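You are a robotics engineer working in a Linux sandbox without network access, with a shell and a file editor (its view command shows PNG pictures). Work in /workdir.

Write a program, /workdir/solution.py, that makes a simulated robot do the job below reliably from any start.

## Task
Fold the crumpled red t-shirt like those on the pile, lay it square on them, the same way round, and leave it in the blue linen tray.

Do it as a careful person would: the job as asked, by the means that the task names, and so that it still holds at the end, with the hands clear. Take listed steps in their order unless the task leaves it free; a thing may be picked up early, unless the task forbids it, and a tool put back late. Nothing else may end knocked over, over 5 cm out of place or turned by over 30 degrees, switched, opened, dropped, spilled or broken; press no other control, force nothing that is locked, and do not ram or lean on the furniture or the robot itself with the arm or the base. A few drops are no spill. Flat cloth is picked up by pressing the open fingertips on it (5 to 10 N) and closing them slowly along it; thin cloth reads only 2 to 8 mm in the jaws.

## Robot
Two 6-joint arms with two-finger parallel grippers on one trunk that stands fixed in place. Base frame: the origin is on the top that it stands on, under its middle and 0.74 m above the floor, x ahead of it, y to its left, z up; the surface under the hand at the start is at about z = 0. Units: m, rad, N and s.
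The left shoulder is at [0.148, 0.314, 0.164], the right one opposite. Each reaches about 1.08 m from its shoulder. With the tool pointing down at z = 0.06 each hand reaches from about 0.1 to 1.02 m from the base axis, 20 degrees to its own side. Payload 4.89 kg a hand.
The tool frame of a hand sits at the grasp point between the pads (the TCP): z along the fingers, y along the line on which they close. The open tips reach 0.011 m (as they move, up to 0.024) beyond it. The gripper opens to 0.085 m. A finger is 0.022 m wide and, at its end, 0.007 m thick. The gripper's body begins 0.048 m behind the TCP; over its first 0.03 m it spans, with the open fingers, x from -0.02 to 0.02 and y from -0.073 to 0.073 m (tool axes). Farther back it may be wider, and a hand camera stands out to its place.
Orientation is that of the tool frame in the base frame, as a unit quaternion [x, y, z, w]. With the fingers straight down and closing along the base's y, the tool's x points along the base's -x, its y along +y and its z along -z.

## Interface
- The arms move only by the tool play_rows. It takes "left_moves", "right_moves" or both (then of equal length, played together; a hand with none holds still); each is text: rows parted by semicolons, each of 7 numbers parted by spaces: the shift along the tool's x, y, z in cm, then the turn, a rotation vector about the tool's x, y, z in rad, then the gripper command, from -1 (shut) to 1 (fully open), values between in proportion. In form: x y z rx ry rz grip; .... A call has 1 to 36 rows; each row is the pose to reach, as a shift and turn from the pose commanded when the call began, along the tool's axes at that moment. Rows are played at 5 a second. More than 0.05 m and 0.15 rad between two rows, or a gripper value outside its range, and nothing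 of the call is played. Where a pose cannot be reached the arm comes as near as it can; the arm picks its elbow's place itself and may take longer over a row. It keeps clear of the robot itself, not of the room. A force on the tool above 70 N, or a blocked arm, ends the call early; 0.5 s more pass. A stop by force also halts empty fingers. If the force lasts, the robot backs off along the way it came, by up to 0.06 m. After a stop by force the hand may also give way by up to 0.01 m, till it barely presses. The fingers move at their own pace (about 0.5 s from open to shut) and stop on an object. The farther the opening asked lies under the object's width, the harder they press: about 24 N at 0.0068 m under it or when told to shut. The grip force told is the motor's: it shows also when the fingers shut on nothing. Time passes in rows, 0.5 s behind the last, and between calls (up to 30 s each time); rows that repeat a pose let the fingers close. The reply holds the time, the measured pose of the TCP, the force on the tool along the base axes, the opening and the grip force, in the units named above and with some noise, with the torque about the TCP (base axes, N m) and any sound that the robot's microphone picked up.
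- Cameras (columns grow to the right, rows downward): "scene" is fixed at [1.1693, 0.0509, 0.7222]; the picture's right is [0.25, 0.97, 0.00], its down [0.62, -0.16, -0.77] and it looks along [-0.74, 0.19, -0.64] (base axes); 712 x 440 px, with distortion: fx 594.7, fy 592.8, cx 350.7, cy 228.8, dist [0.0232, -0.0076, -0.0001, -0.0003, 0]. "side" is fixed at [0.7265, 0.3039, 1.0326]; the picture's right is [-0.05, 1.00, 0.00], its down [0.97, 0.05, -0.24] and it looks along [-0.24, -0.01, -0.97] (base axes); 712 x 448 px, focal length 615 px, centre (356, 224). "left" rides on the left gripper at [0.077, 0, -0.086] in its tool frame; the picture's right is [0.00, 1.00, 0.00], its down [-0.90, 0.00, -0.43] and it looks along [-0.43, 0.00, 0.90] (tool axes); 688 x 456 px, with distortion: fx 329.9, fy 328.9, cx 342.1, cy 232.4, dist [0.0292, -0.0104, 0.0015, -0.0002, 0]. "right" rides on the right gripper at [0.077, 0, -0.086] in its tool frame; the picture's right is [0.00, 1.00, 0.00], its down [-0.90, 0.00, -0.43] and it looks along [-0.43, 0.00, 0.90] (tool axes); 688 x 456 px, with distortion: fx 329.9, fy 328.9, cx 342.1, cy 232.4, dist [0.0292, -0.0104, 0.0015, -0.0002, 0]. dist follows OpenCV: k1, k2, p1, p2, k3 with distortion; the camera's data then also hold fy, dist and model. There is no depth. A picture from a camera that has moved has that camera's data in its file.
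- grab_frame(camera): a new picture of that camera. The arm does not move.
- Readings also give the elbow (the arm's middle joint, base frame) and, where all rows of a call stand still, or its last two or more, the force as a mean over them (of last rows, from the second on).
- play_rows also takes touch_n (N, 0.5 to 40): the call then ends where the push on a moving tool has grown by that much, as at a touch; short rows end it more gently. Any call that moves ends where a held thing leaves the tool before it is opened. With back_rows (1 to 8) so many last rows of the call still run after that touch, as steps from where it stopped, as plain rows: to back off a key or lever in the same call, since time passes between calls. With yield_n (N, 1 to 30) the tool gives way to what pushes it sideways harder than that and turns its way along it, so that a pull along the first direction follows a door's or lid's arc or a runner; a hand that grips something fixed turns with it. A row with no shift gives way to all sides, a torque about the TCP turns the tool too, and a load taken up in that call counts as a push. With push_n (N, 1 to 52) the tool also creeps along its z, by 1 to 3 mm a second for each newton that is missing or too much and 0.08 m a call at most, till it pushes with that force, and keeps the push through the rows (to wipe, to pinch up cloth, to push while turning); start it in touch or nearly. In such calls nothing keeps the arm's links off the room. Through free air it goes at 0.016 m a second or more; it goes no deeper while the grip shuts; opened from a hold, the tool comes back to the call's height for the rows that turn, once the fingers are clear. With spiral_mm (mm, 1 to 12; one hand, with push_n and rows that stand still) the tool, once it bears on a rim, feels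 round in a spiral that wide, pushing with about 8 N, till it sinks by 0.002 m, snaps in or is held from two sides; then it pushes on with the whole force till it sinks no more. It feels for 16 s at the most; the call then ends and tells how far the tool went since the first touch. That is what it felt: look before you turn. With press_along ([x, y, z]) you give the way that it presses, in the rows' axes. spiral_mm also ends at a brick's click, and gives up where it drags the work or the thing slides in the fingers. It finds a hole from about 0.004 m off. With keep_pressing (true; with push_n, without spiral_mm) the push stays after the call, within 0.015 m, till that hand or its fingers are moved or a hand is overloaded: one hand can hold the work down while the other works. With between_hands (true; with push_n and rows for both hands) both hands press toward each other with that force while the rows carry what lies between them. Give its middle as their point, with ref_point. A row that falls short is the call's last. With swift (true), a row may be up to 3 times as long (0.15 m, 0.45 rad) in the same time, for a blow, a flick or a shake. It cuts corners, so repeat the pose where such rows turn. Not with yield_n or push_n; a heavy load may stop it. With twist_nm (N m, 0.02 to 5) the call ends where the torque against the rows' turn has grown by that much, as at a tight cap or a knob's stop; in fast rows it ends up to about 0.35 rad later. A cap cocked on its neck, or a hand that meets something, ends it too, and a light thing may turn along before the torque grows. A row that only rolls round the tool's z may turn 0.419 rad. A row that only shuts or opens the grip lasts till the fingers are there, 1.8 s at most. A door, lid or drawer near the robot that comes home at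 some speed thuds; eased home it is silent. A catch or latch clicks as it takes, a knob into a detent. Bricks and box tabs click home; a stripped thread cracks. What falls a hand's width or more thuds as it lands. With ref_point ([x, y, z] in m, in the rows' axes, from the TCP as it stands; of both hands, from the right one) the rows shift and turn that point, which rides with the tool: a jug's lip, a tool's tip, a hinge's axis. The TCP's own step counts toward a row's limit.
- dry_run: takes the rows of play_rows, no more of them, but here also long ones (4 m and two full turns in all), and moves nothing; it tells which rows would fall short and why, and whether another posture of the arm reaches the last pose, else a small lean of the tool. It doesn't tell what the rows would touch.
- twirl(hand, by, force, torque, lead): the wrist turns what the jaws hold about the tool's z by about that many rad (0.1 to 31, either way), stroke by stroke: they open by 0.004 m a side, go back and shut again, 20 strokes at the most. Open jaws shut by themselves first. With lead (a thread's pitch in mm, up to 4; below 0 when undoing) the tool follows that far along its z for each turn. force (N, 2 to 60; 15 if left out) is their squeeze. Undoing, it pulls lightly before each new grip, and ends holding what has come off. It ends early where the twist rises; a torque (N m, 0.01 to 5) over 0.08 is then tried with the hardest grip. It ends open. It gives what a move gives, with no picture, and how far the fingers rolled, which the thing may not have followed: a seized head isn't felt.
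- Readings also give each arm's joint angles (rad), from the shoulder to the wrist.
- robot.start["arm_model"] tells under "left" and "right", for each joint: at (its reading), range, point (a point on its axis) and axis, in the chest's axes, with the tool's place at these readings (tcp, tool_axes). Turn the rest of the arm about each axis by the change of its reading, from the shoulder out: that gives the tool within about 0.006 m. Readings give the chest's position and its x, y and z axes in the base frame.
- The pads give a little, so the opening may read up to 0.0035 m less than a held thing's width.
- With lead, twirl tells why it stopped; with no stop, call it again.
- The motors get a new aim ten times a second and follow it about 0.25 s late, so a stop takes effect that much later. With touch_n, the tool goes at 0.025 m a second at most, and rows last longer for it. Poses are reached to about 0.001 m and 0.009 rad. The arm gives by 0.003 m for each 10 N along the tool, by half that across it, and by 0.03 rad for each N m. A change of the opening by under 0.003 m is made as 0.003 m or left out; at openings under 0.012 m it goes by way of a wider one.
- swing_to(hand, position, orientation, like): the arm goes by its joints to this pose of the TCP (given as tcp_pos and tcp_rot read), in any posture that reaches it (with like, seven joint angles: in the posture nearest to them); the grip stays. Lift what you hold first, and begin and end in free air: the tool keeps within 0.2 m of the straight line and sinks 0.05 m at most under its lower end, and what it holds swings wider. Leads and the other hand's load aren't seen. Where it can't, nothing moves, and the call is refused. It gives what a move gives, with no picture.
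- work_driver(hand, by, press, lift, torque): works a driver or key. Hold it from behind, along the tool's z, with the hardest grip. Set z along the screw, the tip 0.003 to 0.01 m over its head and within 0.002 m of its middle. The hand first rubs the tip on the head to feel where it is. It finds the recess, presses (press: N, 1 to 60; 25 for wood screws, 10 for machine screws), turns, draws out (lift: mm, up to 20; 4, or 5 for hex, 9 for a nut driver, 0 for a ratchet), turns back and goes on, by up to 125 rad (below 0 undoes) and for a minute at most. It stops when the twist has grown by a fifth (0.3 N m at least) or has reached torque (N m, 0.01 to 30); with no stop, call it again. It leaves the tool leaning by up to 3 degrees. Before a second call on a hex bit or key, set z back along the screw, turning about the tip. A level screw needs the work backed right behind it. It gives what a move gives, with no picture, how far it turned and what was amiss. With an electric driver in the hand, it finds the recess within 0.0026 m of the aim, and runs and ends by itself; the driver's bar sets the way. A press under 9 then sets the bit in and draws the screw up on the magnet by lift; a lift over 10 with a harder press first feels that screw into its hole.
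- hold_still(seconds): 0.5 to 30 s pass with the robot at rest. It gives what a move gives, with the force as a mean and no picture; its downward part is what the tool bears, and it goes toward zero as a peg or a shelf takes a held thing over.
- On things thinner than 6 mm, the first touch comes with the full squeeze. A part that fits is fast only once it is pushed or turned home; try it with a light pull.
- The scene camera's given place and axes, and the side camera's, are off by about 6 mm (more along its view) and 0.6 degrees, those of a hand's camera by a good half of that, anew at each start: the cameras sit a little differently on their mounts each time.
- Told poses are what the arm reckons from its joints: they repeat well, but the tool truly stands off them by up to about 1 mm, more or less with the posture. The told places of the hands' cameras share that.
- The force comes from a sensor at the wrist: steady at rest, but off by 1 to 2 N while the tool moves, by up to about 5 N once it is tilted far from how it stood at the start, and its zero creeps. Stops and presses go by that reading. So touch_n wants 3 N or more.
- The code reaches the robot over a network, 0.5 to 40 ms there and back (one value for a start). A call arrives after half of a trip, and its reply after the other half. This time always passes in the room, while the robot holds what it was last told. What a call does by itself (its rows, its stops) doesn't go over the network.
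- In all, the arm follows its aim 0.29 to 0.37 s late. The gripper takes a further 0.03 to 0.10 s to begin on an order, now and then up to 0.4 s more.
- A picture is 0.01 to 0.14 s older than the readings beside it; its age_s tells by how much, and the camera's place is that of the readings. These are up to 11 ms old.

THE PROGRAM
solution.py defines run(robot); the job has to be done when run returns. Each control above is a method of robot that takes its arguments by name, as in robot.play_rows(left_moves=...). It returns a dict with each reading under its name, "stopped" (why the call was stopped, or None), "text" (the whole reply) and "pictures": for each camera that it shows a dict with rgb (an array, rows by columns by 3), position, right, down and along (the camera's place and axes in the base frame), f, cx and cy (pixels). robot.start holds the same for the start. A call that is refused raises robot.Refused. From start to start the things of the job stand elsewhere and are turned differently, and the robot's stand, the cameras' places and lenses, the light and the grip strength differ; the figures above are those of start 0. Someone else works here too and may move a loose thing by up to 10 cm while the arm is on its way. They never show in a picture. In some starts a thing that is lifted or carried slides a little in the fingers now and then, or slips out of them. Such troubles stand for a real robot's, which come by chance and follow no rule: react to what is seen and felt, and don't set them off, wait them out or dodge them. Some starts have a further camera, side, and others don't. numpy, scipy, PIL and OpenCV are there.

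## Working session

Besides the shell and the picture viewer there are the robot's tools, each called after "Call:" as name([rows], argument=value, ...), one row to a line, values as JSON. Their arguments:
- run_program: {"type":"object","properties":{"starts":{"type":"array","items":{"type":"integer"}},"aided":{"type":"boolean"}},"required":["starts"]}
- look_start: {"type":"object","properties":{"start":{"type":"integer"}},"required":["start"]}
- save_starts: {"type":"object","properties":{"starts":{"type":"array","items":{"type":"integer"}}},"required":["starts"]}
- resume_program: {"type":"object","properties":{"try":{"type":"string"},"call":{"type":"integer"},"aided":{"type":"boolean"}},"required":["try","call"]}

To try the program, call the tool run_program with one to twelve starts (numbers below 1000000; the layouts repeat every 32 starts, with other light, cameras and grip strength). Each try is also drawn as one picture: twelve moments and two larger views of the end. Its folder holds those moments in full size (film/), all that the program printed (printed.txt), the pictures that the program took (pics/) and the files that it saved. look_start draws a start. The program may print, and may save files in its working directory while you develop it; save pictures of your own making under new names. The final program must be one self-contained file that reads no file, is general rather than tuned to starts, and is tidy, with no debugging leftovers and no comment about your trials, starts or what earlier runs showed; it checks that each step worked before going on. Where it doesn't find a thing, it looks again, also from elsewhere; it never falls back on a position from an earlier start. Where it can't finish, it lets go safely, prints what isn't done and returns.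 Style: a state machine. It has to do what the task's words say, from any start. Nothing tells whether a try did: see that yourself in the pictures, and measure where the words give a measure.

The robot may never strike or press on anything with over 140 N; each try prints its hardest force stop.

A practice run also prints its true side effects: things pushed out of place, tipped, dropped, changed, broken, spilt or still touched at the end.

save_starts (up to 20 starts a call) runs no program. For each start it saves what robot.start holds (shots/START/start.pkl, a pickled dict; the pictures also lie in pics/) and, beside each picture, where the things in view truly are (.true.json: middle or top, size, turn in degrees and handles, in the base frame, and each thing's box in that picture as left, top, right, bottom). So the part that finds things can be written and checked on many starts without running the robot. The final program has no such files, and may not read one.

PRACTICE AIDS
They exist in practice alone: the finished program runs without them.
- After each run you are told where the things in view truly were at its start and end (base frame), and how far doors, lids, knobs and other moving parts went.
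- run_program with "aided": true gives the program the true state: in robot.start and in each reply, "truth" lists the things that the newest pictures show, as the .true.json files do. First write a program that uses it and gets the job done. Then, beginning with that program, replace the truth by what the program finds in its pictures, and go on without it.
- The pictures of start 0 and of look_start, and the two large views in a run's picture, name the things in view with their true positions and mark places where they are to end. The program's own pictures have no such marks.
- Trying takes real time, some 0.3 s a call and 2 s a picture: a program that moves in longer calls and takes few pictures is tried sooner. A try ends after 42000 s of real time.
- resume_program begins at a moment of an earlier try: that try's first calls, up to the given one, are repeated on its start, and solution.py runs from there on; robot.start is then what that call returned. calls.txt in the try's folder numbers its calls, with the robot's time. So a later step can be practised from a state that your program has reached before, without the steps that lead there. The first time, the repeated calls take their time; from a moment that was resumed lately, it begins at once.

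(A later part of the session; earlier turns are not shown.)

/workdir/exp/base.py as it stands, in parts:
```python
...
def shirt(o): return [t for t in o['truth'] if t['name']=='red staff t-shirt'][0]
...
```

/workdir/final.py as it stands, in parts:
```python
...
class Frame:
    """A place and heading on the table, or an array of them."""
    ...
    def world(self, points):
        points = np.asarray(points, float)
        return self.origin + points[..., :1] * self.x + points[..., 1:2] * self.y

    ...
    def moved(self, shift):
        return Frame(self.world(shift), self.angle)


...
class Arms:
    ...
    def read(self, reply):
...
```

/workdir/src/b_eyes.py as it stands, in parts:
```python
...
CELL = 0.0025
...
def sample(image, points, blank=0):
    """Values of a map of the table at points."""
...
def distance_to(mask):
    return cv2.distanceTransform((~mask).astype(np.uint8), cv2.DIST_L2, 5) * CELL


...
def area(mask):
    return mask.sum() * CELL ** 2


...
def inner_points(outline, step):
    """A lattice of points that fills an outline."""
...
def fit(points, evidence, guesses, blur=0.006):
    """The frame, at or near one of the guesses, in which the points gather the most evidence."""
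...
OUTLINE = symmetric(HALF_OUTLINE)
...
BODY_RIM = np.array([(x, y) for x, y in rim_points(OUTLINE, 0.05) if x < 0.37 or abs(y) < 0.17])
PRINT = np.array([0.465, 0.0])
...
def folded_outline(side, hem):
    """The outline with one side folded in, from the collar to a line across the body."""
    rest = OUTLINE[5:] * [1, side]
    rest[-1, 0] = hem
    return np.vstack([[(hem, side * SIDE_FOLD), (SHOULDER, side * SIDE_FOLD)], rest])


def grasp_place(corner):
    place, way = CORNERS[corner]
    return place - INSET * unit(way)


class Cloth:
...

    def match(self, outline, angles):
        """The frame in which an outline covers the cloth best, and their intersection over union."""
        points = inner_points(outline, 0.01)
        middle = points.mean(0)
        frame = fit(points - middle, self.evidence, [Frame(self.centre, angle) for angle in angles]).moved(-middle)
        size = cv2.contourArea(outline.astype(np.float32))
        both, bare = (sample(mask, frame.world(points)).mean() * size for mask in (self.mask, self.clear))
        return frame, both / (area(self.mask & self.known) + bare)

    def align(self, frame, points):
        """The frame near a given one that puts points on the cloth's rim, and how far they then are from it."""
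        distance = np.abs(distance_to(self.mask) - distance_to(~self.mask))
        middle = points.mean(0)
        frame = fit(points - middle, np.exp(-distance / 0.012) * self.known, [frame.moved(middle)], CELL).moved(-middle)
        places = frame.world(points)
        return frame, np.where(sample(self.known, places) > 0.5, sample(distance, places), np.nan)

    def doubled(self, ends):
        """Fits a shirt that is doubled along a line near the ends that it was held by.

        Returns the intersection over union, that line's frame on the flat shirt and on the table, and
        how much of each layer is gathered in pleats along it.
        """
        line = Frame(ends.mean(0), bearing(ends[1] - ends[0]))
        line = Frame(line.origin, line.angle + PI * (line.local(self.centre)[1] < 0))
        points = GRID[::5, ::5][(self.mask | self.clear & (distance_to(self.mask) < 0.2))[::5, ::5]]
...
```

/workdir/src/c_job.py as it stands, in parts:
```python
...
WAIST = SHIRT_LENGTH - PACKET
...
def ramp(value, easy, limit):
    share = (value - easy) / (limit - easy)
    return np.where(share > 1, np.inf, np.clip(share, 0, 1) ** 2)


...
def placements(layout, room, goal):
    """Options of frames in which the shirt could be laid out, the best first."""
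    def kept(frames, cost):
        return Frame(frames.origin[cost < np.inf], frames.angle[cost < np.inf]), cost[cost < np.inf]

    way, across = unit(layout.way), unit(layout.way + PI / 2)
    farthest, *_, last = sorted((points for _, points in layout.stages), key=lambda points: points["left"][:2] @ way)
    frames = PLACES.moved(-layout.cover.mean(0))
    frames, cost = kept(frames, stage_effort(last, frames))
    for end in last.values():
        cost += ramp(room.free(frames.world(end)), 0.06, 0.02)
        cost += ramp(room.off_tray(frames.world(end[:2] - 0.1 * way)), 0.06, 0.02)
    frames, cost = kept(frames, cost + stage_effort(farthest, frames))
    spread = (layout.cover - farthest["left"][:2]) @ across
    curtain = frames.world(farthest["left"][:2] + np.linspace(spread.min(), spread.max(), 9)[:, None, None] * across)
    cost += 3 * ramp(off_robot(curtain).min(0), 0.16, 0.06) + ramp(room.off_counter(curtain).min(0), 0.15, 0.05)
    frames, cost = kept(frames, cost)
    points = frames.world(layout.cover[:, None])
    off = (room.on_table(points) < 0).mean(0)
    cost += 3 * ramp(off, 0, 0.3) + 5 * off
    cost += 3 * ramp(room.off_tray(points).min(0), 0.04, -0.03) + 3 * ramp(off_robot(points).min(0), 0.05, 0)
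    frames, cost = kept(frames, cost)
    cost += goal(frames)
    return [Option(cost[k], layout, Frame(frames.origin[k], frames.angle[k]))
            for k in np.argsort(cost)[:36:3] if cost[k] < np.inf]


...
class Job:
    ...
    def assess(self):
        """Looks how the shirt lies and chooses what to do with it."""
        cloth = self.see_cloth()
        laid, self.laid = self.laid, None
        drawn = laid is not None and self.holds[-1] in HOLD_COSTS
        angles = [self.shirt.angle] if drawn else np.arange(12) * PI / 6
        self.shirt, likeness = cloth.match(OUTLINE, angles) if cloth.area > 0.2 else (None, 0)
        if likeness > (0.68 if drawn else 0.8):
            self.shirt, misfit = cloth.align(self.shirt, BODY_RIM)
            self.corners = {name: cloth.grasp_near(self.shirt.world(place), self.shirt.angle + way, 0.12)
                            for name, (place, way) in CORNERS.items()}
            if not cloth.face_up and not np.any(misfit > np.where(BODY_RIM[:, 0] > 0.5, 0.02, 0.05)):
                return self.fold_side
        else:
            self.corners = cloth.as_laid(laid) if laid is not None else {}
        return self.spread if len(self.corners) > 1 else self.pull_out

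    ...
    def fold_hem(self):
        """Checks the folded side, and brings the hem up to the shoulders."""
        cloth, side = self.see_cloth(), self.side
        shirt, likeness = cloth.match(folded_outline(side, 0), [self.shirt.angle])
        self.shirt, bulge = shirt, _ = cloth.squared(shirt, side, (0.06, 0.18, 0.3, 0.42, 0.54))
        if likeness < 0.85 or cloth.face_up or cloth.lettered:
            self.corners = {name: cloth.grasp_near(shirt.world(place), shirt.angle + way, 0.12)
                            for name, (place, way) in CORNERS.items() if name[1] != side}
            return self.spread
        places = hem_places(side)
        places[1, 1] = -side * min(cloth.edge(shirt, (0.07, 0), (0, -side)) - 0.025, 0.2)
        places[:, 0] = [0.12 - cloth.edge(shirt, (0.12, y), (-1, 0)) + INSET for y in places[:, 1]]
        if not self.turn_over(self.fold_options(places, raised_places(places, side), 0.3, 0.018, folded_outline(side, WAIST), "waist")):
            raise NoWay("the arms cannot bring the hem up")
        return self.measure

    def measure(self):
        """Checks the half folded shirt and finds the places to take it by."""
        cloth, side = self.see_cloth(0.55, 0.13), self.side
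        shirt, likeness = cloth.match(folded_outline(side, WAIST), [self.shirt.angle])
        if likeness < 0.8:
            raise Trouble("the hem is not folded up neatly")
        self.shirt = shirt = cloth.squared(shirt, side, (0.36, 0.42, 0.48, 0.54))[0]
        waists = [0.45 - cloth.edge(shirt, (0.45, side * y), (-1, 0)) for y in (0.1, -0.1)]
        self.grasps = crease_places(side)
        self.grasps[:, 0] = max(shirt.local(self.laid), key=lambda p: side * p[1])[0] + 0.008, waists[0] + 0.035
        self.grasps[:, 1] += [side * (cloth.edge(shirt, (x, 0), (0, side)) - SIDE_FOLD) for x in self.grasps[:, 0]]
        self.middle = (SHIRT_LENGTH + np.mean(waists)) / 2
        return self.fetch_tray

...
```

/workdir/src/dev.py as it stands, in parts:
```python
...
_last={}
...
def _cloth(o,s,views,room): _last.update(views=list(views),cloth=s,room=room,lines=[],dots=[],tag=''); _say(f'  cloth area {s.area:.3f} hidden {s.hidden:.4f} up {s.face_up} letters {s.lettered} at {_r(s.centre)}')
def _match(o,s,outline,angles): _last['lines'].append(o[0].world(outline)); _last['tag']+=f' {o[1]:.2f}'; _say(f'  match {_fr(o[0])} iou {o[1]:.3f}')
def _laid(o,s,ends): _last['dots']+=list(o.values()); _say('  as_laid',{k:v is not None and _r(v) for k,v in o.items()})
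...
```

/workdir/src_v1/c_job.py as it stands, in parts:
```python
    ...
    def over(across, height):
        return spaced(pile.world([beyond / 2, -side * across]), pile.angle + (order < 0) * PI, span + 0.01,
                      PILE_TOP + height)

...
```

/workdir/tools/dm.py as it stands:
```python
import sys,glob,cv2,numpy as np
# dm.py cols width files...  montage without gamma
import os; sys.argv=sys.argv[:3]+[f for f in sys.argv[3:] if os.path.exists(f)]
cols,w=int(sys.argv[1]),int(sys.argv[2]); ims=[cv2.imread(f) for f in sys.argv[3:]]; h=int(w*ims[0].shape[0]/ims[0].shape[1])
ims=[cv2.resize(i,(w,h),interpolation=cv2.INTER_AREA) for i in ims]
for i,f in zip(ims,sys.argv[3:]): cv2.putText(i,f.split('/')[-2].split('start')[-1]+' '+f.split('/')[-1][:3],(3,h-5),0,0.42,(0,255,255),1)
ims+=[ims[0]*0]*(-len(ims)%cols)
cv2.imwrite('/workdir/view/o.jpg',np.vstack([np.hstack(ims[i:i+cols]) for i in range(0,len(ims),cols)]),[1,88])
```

View /workdir/view/o.jpg

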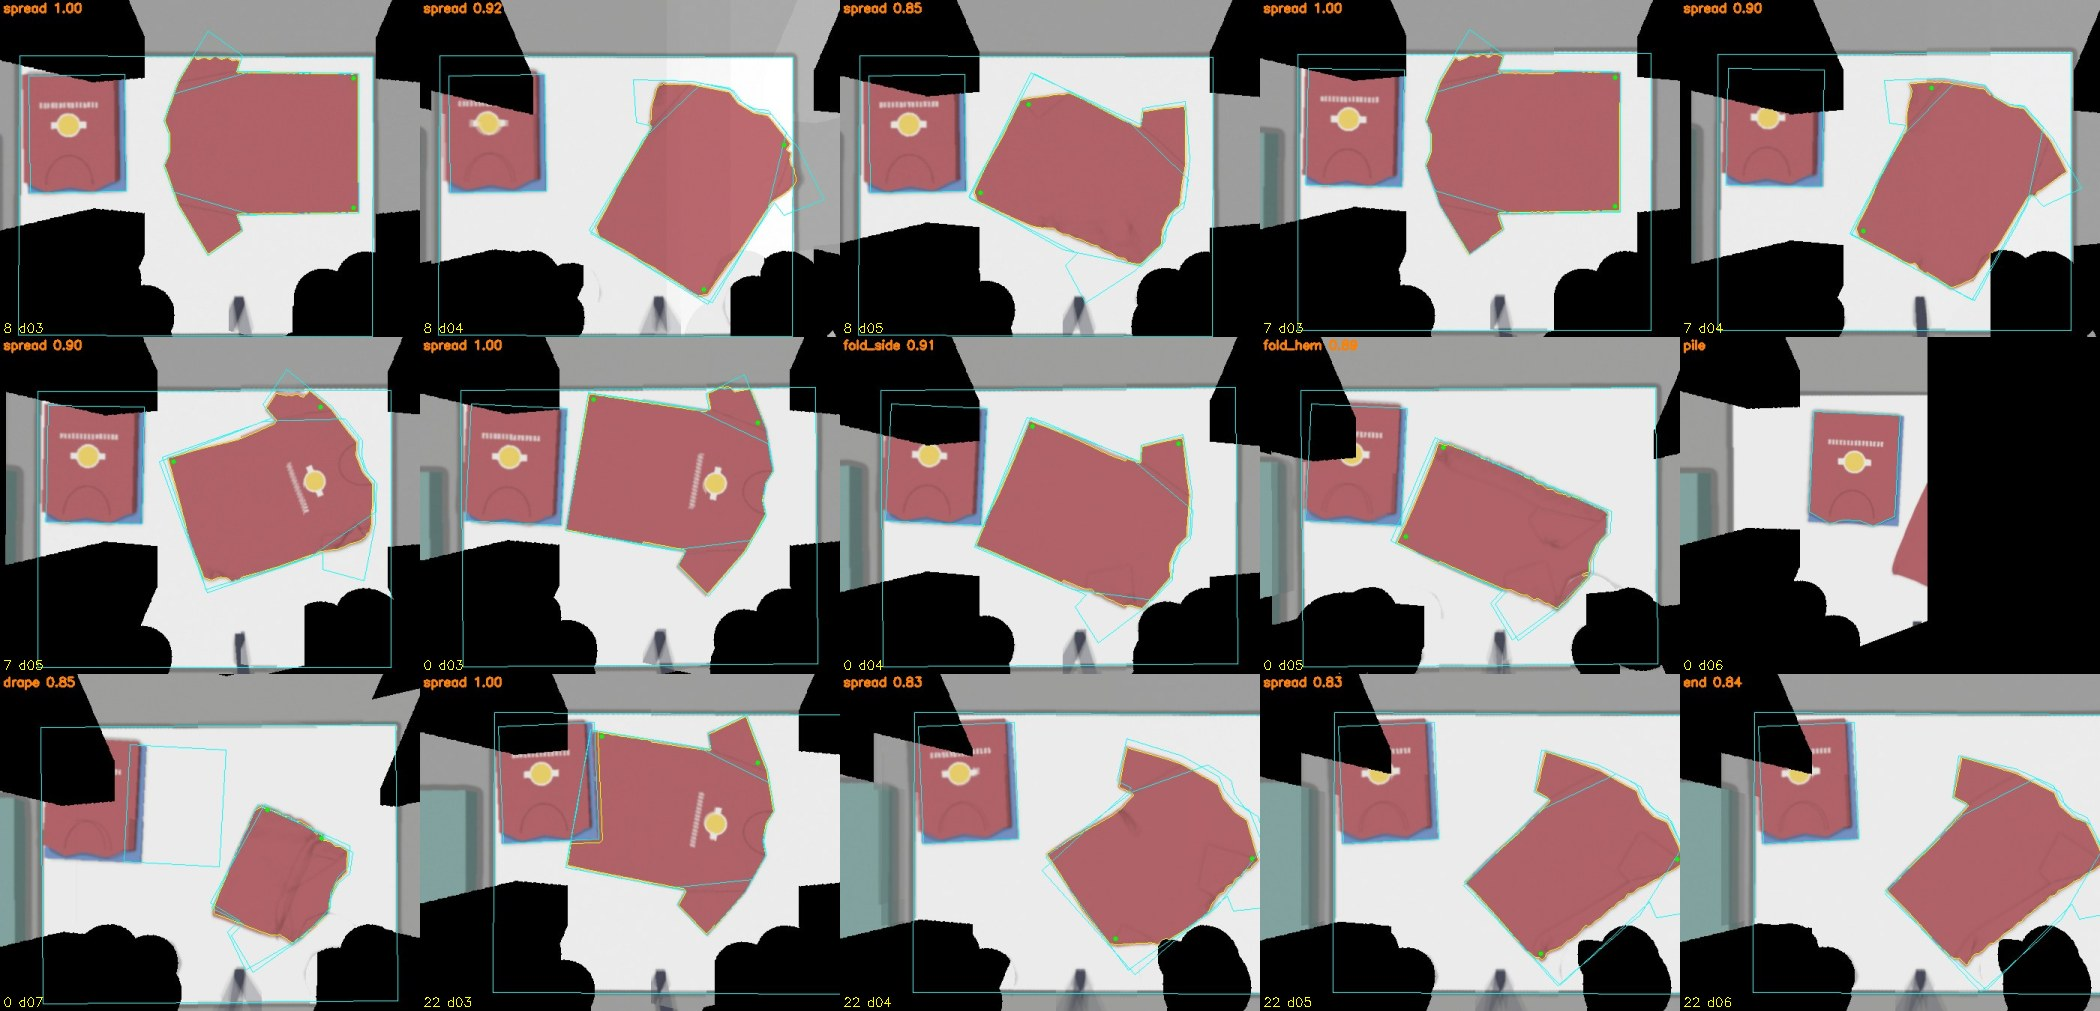

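```bash
cd /workdir; python3 - <<'E'
p='src/b_eyes.py'; s=open(p).read()
s=s.replace('''def grasp_place(corner):''','''def fallen(outline, side):
    """An outline whose sleeve on one side has fallen over."""
    return outline[side * outline[:, 1] < 0.25]


def grasp_place(corner):''')
a=s.index("    def match(self"); b=s.index("    def align(")
s=s[:a]+'''    def match(self, outlines, angles):
        """The frame in which one of some outlines covers the cloth best, and their intersection over union."""
        found = []
        for outline in outlines:
            points = inner_points(outline, 0.01)
            middle = points.mean(0)
            frame = fit(points - middle, self.evidence, [Frame(self.centre, angle) for angle in angles]).moved(-middle)
            size = cv2.contourArea(outline.astype(np.float32))
            both, bare = (sample(mask, frame.world(points)).mean() * size for mask in (self.mask, self.clear))
            found.append((frame, both / (area(self.mask & self.known) + bare)))
        return max(found, key=lambda pair: pair[1])

'''+s[b:]
open(p,'w').write(s)
p='src/c_job.py'; s=open(p).read()
s=s.replace("cloth.match(OUTLINE, angles) if","cloth.match([OUTLINE] + [fallen(OUTLINE, side) for side in (1, -1) if drawn], angles) if")
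s=s.replace("        shirt, likeness = cloth.match(folded_outline(side, 0), [self.shirt.angle])","        outline = folded_outline(side, 0)\n        shirt, likeness = cloth.match([outline, fallen(outline, -side)], [self.shirt.angle])")
s=s.replace("        shirt, likeness = cloth.match(folded_outline(side, WAIST), [self.shirt.angle])","        outline = folded_outline(side, WAIST)\n        shirt, likeness = cloth.match([outline, fallen(outline, -side)], [self.shirt.angle])")
s=s.replace("likeness > (0.68 if drawn else 0.8)","likeness > (0.7 if drawn else 0.8)")
open(p,'w').write(s)
p='src/dev.py'; s=open(p).read()
s=s.replace("append(o[0].world(outline)); _last['tag']","append(o[0].world(outline[0])); _last['tag']")
open(p,'w').write(s)
E
./build.sh; time sim/many.sh "states=22" 0 21; sim/many.sh "states=11 'flat=(0.5,-0.06,-100,-1)'" 3 7
```

```text
0 46s t=136 (np.False_, 'tray 0.000 edges(near far right left) [ 26.2  -4.   61.5 -37.6] fill 0.36 neck [-0.236 -0.72   0.002] up False top 0.047') []
   survey pull_out trail take_far_end lay_open assess spread draw_flat assess spread draw_flat assess spread draw_flat assess spread draw_flat assess spread draw_flat assess spread
21 85s t=163 (np.False_, 'tray 0.000 edges(near far right left) [ 15.1 -10.1  80.4 -63.7] fill 0.00 neck [-0.213 -0.685  0.003] up True top 0.045') []
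   survey pull_out trail take_far_end trail take_far_end trail take_far_end lay_open assess spread pull_out trail take_far_end trail take_far_end trail take_far_end lay_open assess spread draw_flat
3 23s t=73 (np.False_, 'tray 0.324 edges(near far right left) [-3.3  0.   0.6  0.3] fill 0.84 neck [-0.129 -0.059  0.045] up True top 0.094') []
   survey assess spread draw_flat assess fold_side fold_hem measure fetch_tray drape check
7 17s t=59 (np.False_, 'tray 0.000 edges(near far right left) [ 18.7   8.7  79.4 -41.2] fill 0.20 neck [-0.042 -0.9    0.003] up True top 0.026') []
   survey assess spread draw_flat assess spread draw_flat assess spread draw_flat assess
real	1m26.539s
user	2m10.039s
sys	0m1.983s
```

```bash
cd /workdir; grep -h "align\|as_laid" sim/out/0/log.txt sim/out/7/log.txt sim/out/21/log.txt | cut -c20-300; ls sim/out/0 | grep '^d' | tr '\n' ' '; rm -f view/o.jpg; python3 tools/dm.py 5 420 sim/out/0/d0[5-9]*.jpg sim/out/7/d0[3-6]*.jpg sim/out/21/d07*
```

```text
  as_laid {('sleeve', 1): [0.219, 0.146], ('shoulder', 1): [0.235, 0.155], ('hem', -1): [0.51, -0.461], ('sleeve', -1): [0.768, -0.054], ('shoulder', -1): [0.667, 0.028]}
  align (0.595,-0.368,137.8) mm [-1, 40, 23, 13, 6, 3, 2, 3, 3, 35, 29, 39, 28, 28, 20, 31, 29, 19, 21, 21, 19, 12, 6, 3, 3, 3, 15, 4, 3, 3, 4, 5, 4, 3, 7, 11]
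  align (0.592,0.322,-82.1) mm [-1, -1, -1, -1, -1, -1, -1, -1, -1, -1, 7, 9, 5, 3, 2, 2, 2, 4, 3, 2, 2, 3, 3, 3, 5, 23, 58, 26, 12, -1, -1, -1, -1, -1, -1, 92]
  align (0.412,0.288,-103.1) mm [52, 14, 2, 6, 3, 7, 21, 29, 4, 47, 50, 52, 40, 50, 52, 68, 56, 64, 3, 8, 2, 5, 16, 35, 46, 56, 72, 41, 12, 16, 14, 10, 5, 4, 17, 32]
  align (0.126,0.095,-31.2) mm [77, 59, 48, 40, 34, 29, 27, 25, 3, 48, 43, 45, 31, 26, 16, 29, 28, 28, 8, 4, 3, 3, 5, 6, 3, 27, 68, 53, 42, 23, 11, 2, 3, 7, 3, 41]
  align (0.331,0.359,-84.7) mm [-1, -1, 55, 15, 3, 6, 2, 13, 27, 3, 4, 14, 5, 2, 3, 36, 53, 66, 22, 31, 3, 17, 28, 53, 91, 129, -1, -1, 120, 113, 115, 112, -1, -1, -1, -1]
 align (0.554,0.272,260.1) mm [7, 4, 4, 5, 5, 6, 4, 4, 5, 2, 2, 5, 3, 3, 2, 5, 5, 5, 9, 8, 10, 3, 2, 3, 3, 4, 6, 2, 3, 3, 3, 2, 3, 3, 3, 3]
  align (0.466,0.271,-110.8) mm [18, 16, 15, 14, 16, 19, 20, 18, 14, 20, 22, 23, 18, 21, 19, 21, 18, 20, 14, 5, 3, 2, 2, 3, 10, 30, 45, 11, 3, 3, 2, 2, 2, 3, 4, 2]
  align (0.445,0.314,-112.2) mm [19, 3, 3, 3, 4, 6, 8, 4, 3, 3, 2, 20, 3, 2, 15, 5, 3, 3, 30, 28, 25, 23, 20, 18, 31, 44, 62, 32, 28, -1, -1, -1, 17, 17, 17, 17]
  align (0.391,0.188,-78.6) mm [79, 59, 44, 39, 37, 37, 37, 34, 7, 33, 31, 28, 20, 22, 18, 16, 10, 6, 3, 2, 2, 3, 3, 7, 6, 4, 19, 16, 5, 2, 2, 2, 2, 4, 3, 41]
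  as_laid {('sleeve', 1): [0.248, 0.1], ('shoulder', 1): [0.248, 0.1], ('sleeve', -1): [0.633, -0.344], ('shoulder', -1): [0.58, -0.225]}
  as_laid {('hem', 1): [0.588, -0.224], ('sleeve', 1): [0.234, 0.065], ('shoulder', 1): [0.234, 0.065], ('sleeve', -1): [0.528, -0.318]}
d01_pile.jpg d02_table.jpg d03_pull_out.jpg d04_take_far_end.jpg d05_spread.jpg d06_spread.jpg d07_spread.jpg d08_spread.jpg d09_spread.jpg d10_end.jpg 
```

View /workdir/view/o.jpg

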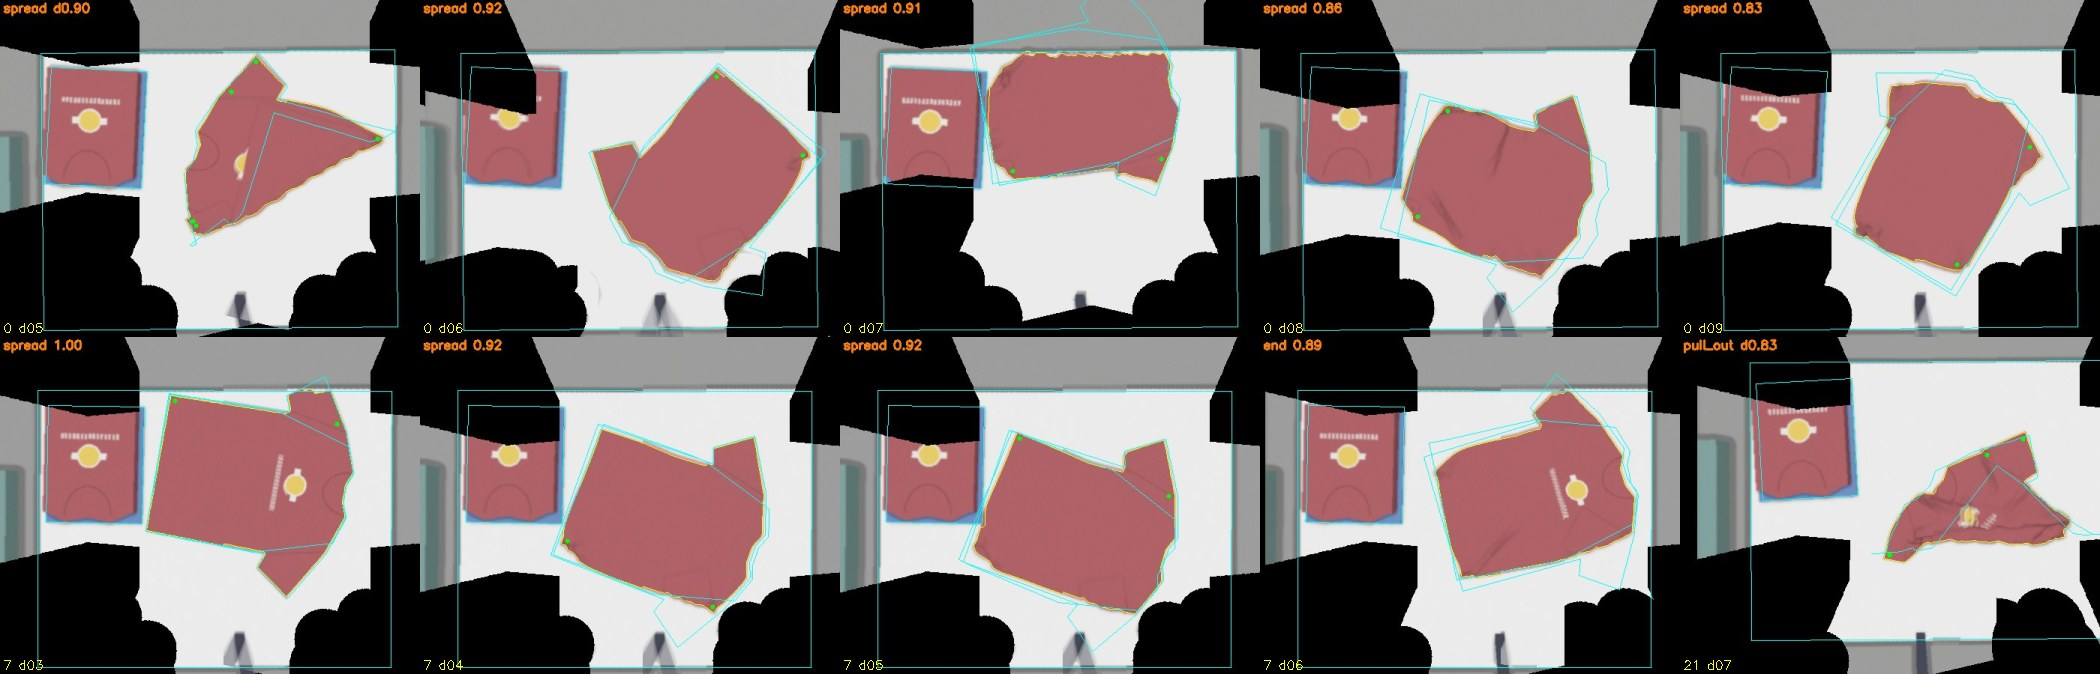

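```bash
cd /workdir; python3 - <<'E'
p='src/b_eyes.py'; s=open(p).read()
a=s.index("    def align("); b=s.index("    def doubled(")
s=s[:a]+'''    def align(self, frame, points):
        """The frame near a given one that puts the collar and the sides on the cloth's rim, and how far points are from it."""
        distance = np.abs(distance_to(self.mask) - distance_to(~self.mask))
        middle = PRINT
        frame = fit(BODY_RIM[BODY_RIM[:, 0] > 0.1] - middle, np.exp(-distance / 0.015) * self.known, [frame.moved(middle)], CELL).moved(-middle)
        places = frame.world(points)
        return frame, np.where(sample(self.known, places) > 0.5, sample(distance, places), np.nan)

'''+s[b:]
open(p,'w').write(s)
p='src/c_job.py'; s=open(p).read()
s=s.replace("cost += 3 * ramp(off, 0, 0.3) + 5 * off","cost += 3 * ramp(off, 0, 0.3) + 25 * off")
open(p,'w').write(s)
E
./build.sh; sim/many.sh "states=11 'flat=(0.5,-0.06,-100,-1)'" 22 7;  grep -h "align" sim/out/22/log.txt sim/out/7/log.txt | cut -c20-300; ./real.sh "max_miss=2,states=32,film=1,tmax=175,raw=1,scoops=[(0.04,0.65,0.034),(0.04,0.3,0.034),(0.045,0.8,0.04)]"; python3 -c "import ast;ast.parse(open('solution.py').read())"
```

```text
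22 21s t=64 (np.False_, 'tray 0.000 edges(near far right left) [ 43.5 -11.7  83.4 -38.7] fill 0.11 neck [-0.127 -0.854  0.003] up False top 0.031') []
   survey assess spread draw_flat assess spread draw_flat assess spread draw_flat assess
7 17s t=59 (np.False_, 'tray 0.000 edges(near far right left) [ 14.9   9.2  77.4 -41.1] fill 0.23 neck [-0.028 -0.887  0.002] up True top 0.028') []
   survey assess spread draw_flat assess spread draw_flat assess spread draw_flat assess
 align (0.558,0.271,259.6) mm [-1, 5, 3, 4, 3, 6, 6, 6, 6, 2, 2, 3, 2, 2, 2, 2, 3, 3, 6, 6, 5, 6, 6, 5, 6, 6, 10, 3, -1, -1, -1, -1, -1, -1, -1, -1]
  align (0.143,0.001,-52.0) mm [54, 10, 9, 6, 3, 10, 17, 24, 22, 5, 3, 3, 4, 5, 6, 3, 3, 5, 3, 3, 2, 5, -1, 30, 61, 86, 110, 74, 43, 36, 35, 34, 36, 41, 46, 50]
  align (0.091,-0.030,-47.1) mm [21, 5, 3, 3, 3, 3, 3, 3, 3, 2, 3, 4, 3, 3, 2, 3, 5, 5, 74, -1, -1, -1, -1, -1, 96, 105, 109, 69, 35, 20, 17, 17, 19, 21, 22, 21]
  align (0.068,-0.044,-44.7) mm [23, 9, 4, 4, 3, 3, 2, 2, 3, 3, 4, 4, 2, 3, 3, 3, 5, 5, 75, -1, -1, -1, -1, -1, 104, 107, -1, 70, 35, 23, 14, 15, 17, 20, 22, 23]
 align (0.553,0.276,260.3) mm [10, 4, 4, 3, 6, 5, 5, 5, 6, 4, 3, 3, 2, 2, 2, 3, 3, 3, 8, 7, 9, 3, 2, 4, 3, 5, 8, 4, 4, 5, 5, 6, 6, 5, 7, 7]
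  align (0.471,0.291,-110.3) mm [30, 15, 15, 14, 14, 18, 21, 21, 18, 2, 3, 2, 3, 2, 2, 3, 3, 3, 12, 4, 3, 2, 3, 6, 19, 36, 55, 30, -1, -1, 19, 20, 23, 23, 24, 23]
  align (0.434,0.320,-108.6) mm [34, 12, 8, 4, 2, 6, 11, 13, 11, 2, 2, 4, 3, 2, 3, 2, 3, 2, 24, 21, 21, 21, 21, 21, 29, 50, 65, 30, 21, -1, -1, -1, 20, 24, 28, 31]
  align (0.380,0.220,-77.5) mm [60, 33, 14, 3, 3, 2, 10, 16, 16, 11, 7, 6, 2, 4, 6, 2, 3, 2, 18, 22, 24, 26, 26, 31, 37, 55, 69, 33, 23, 22, 23, 25, 31, 38, 43, 49]
```

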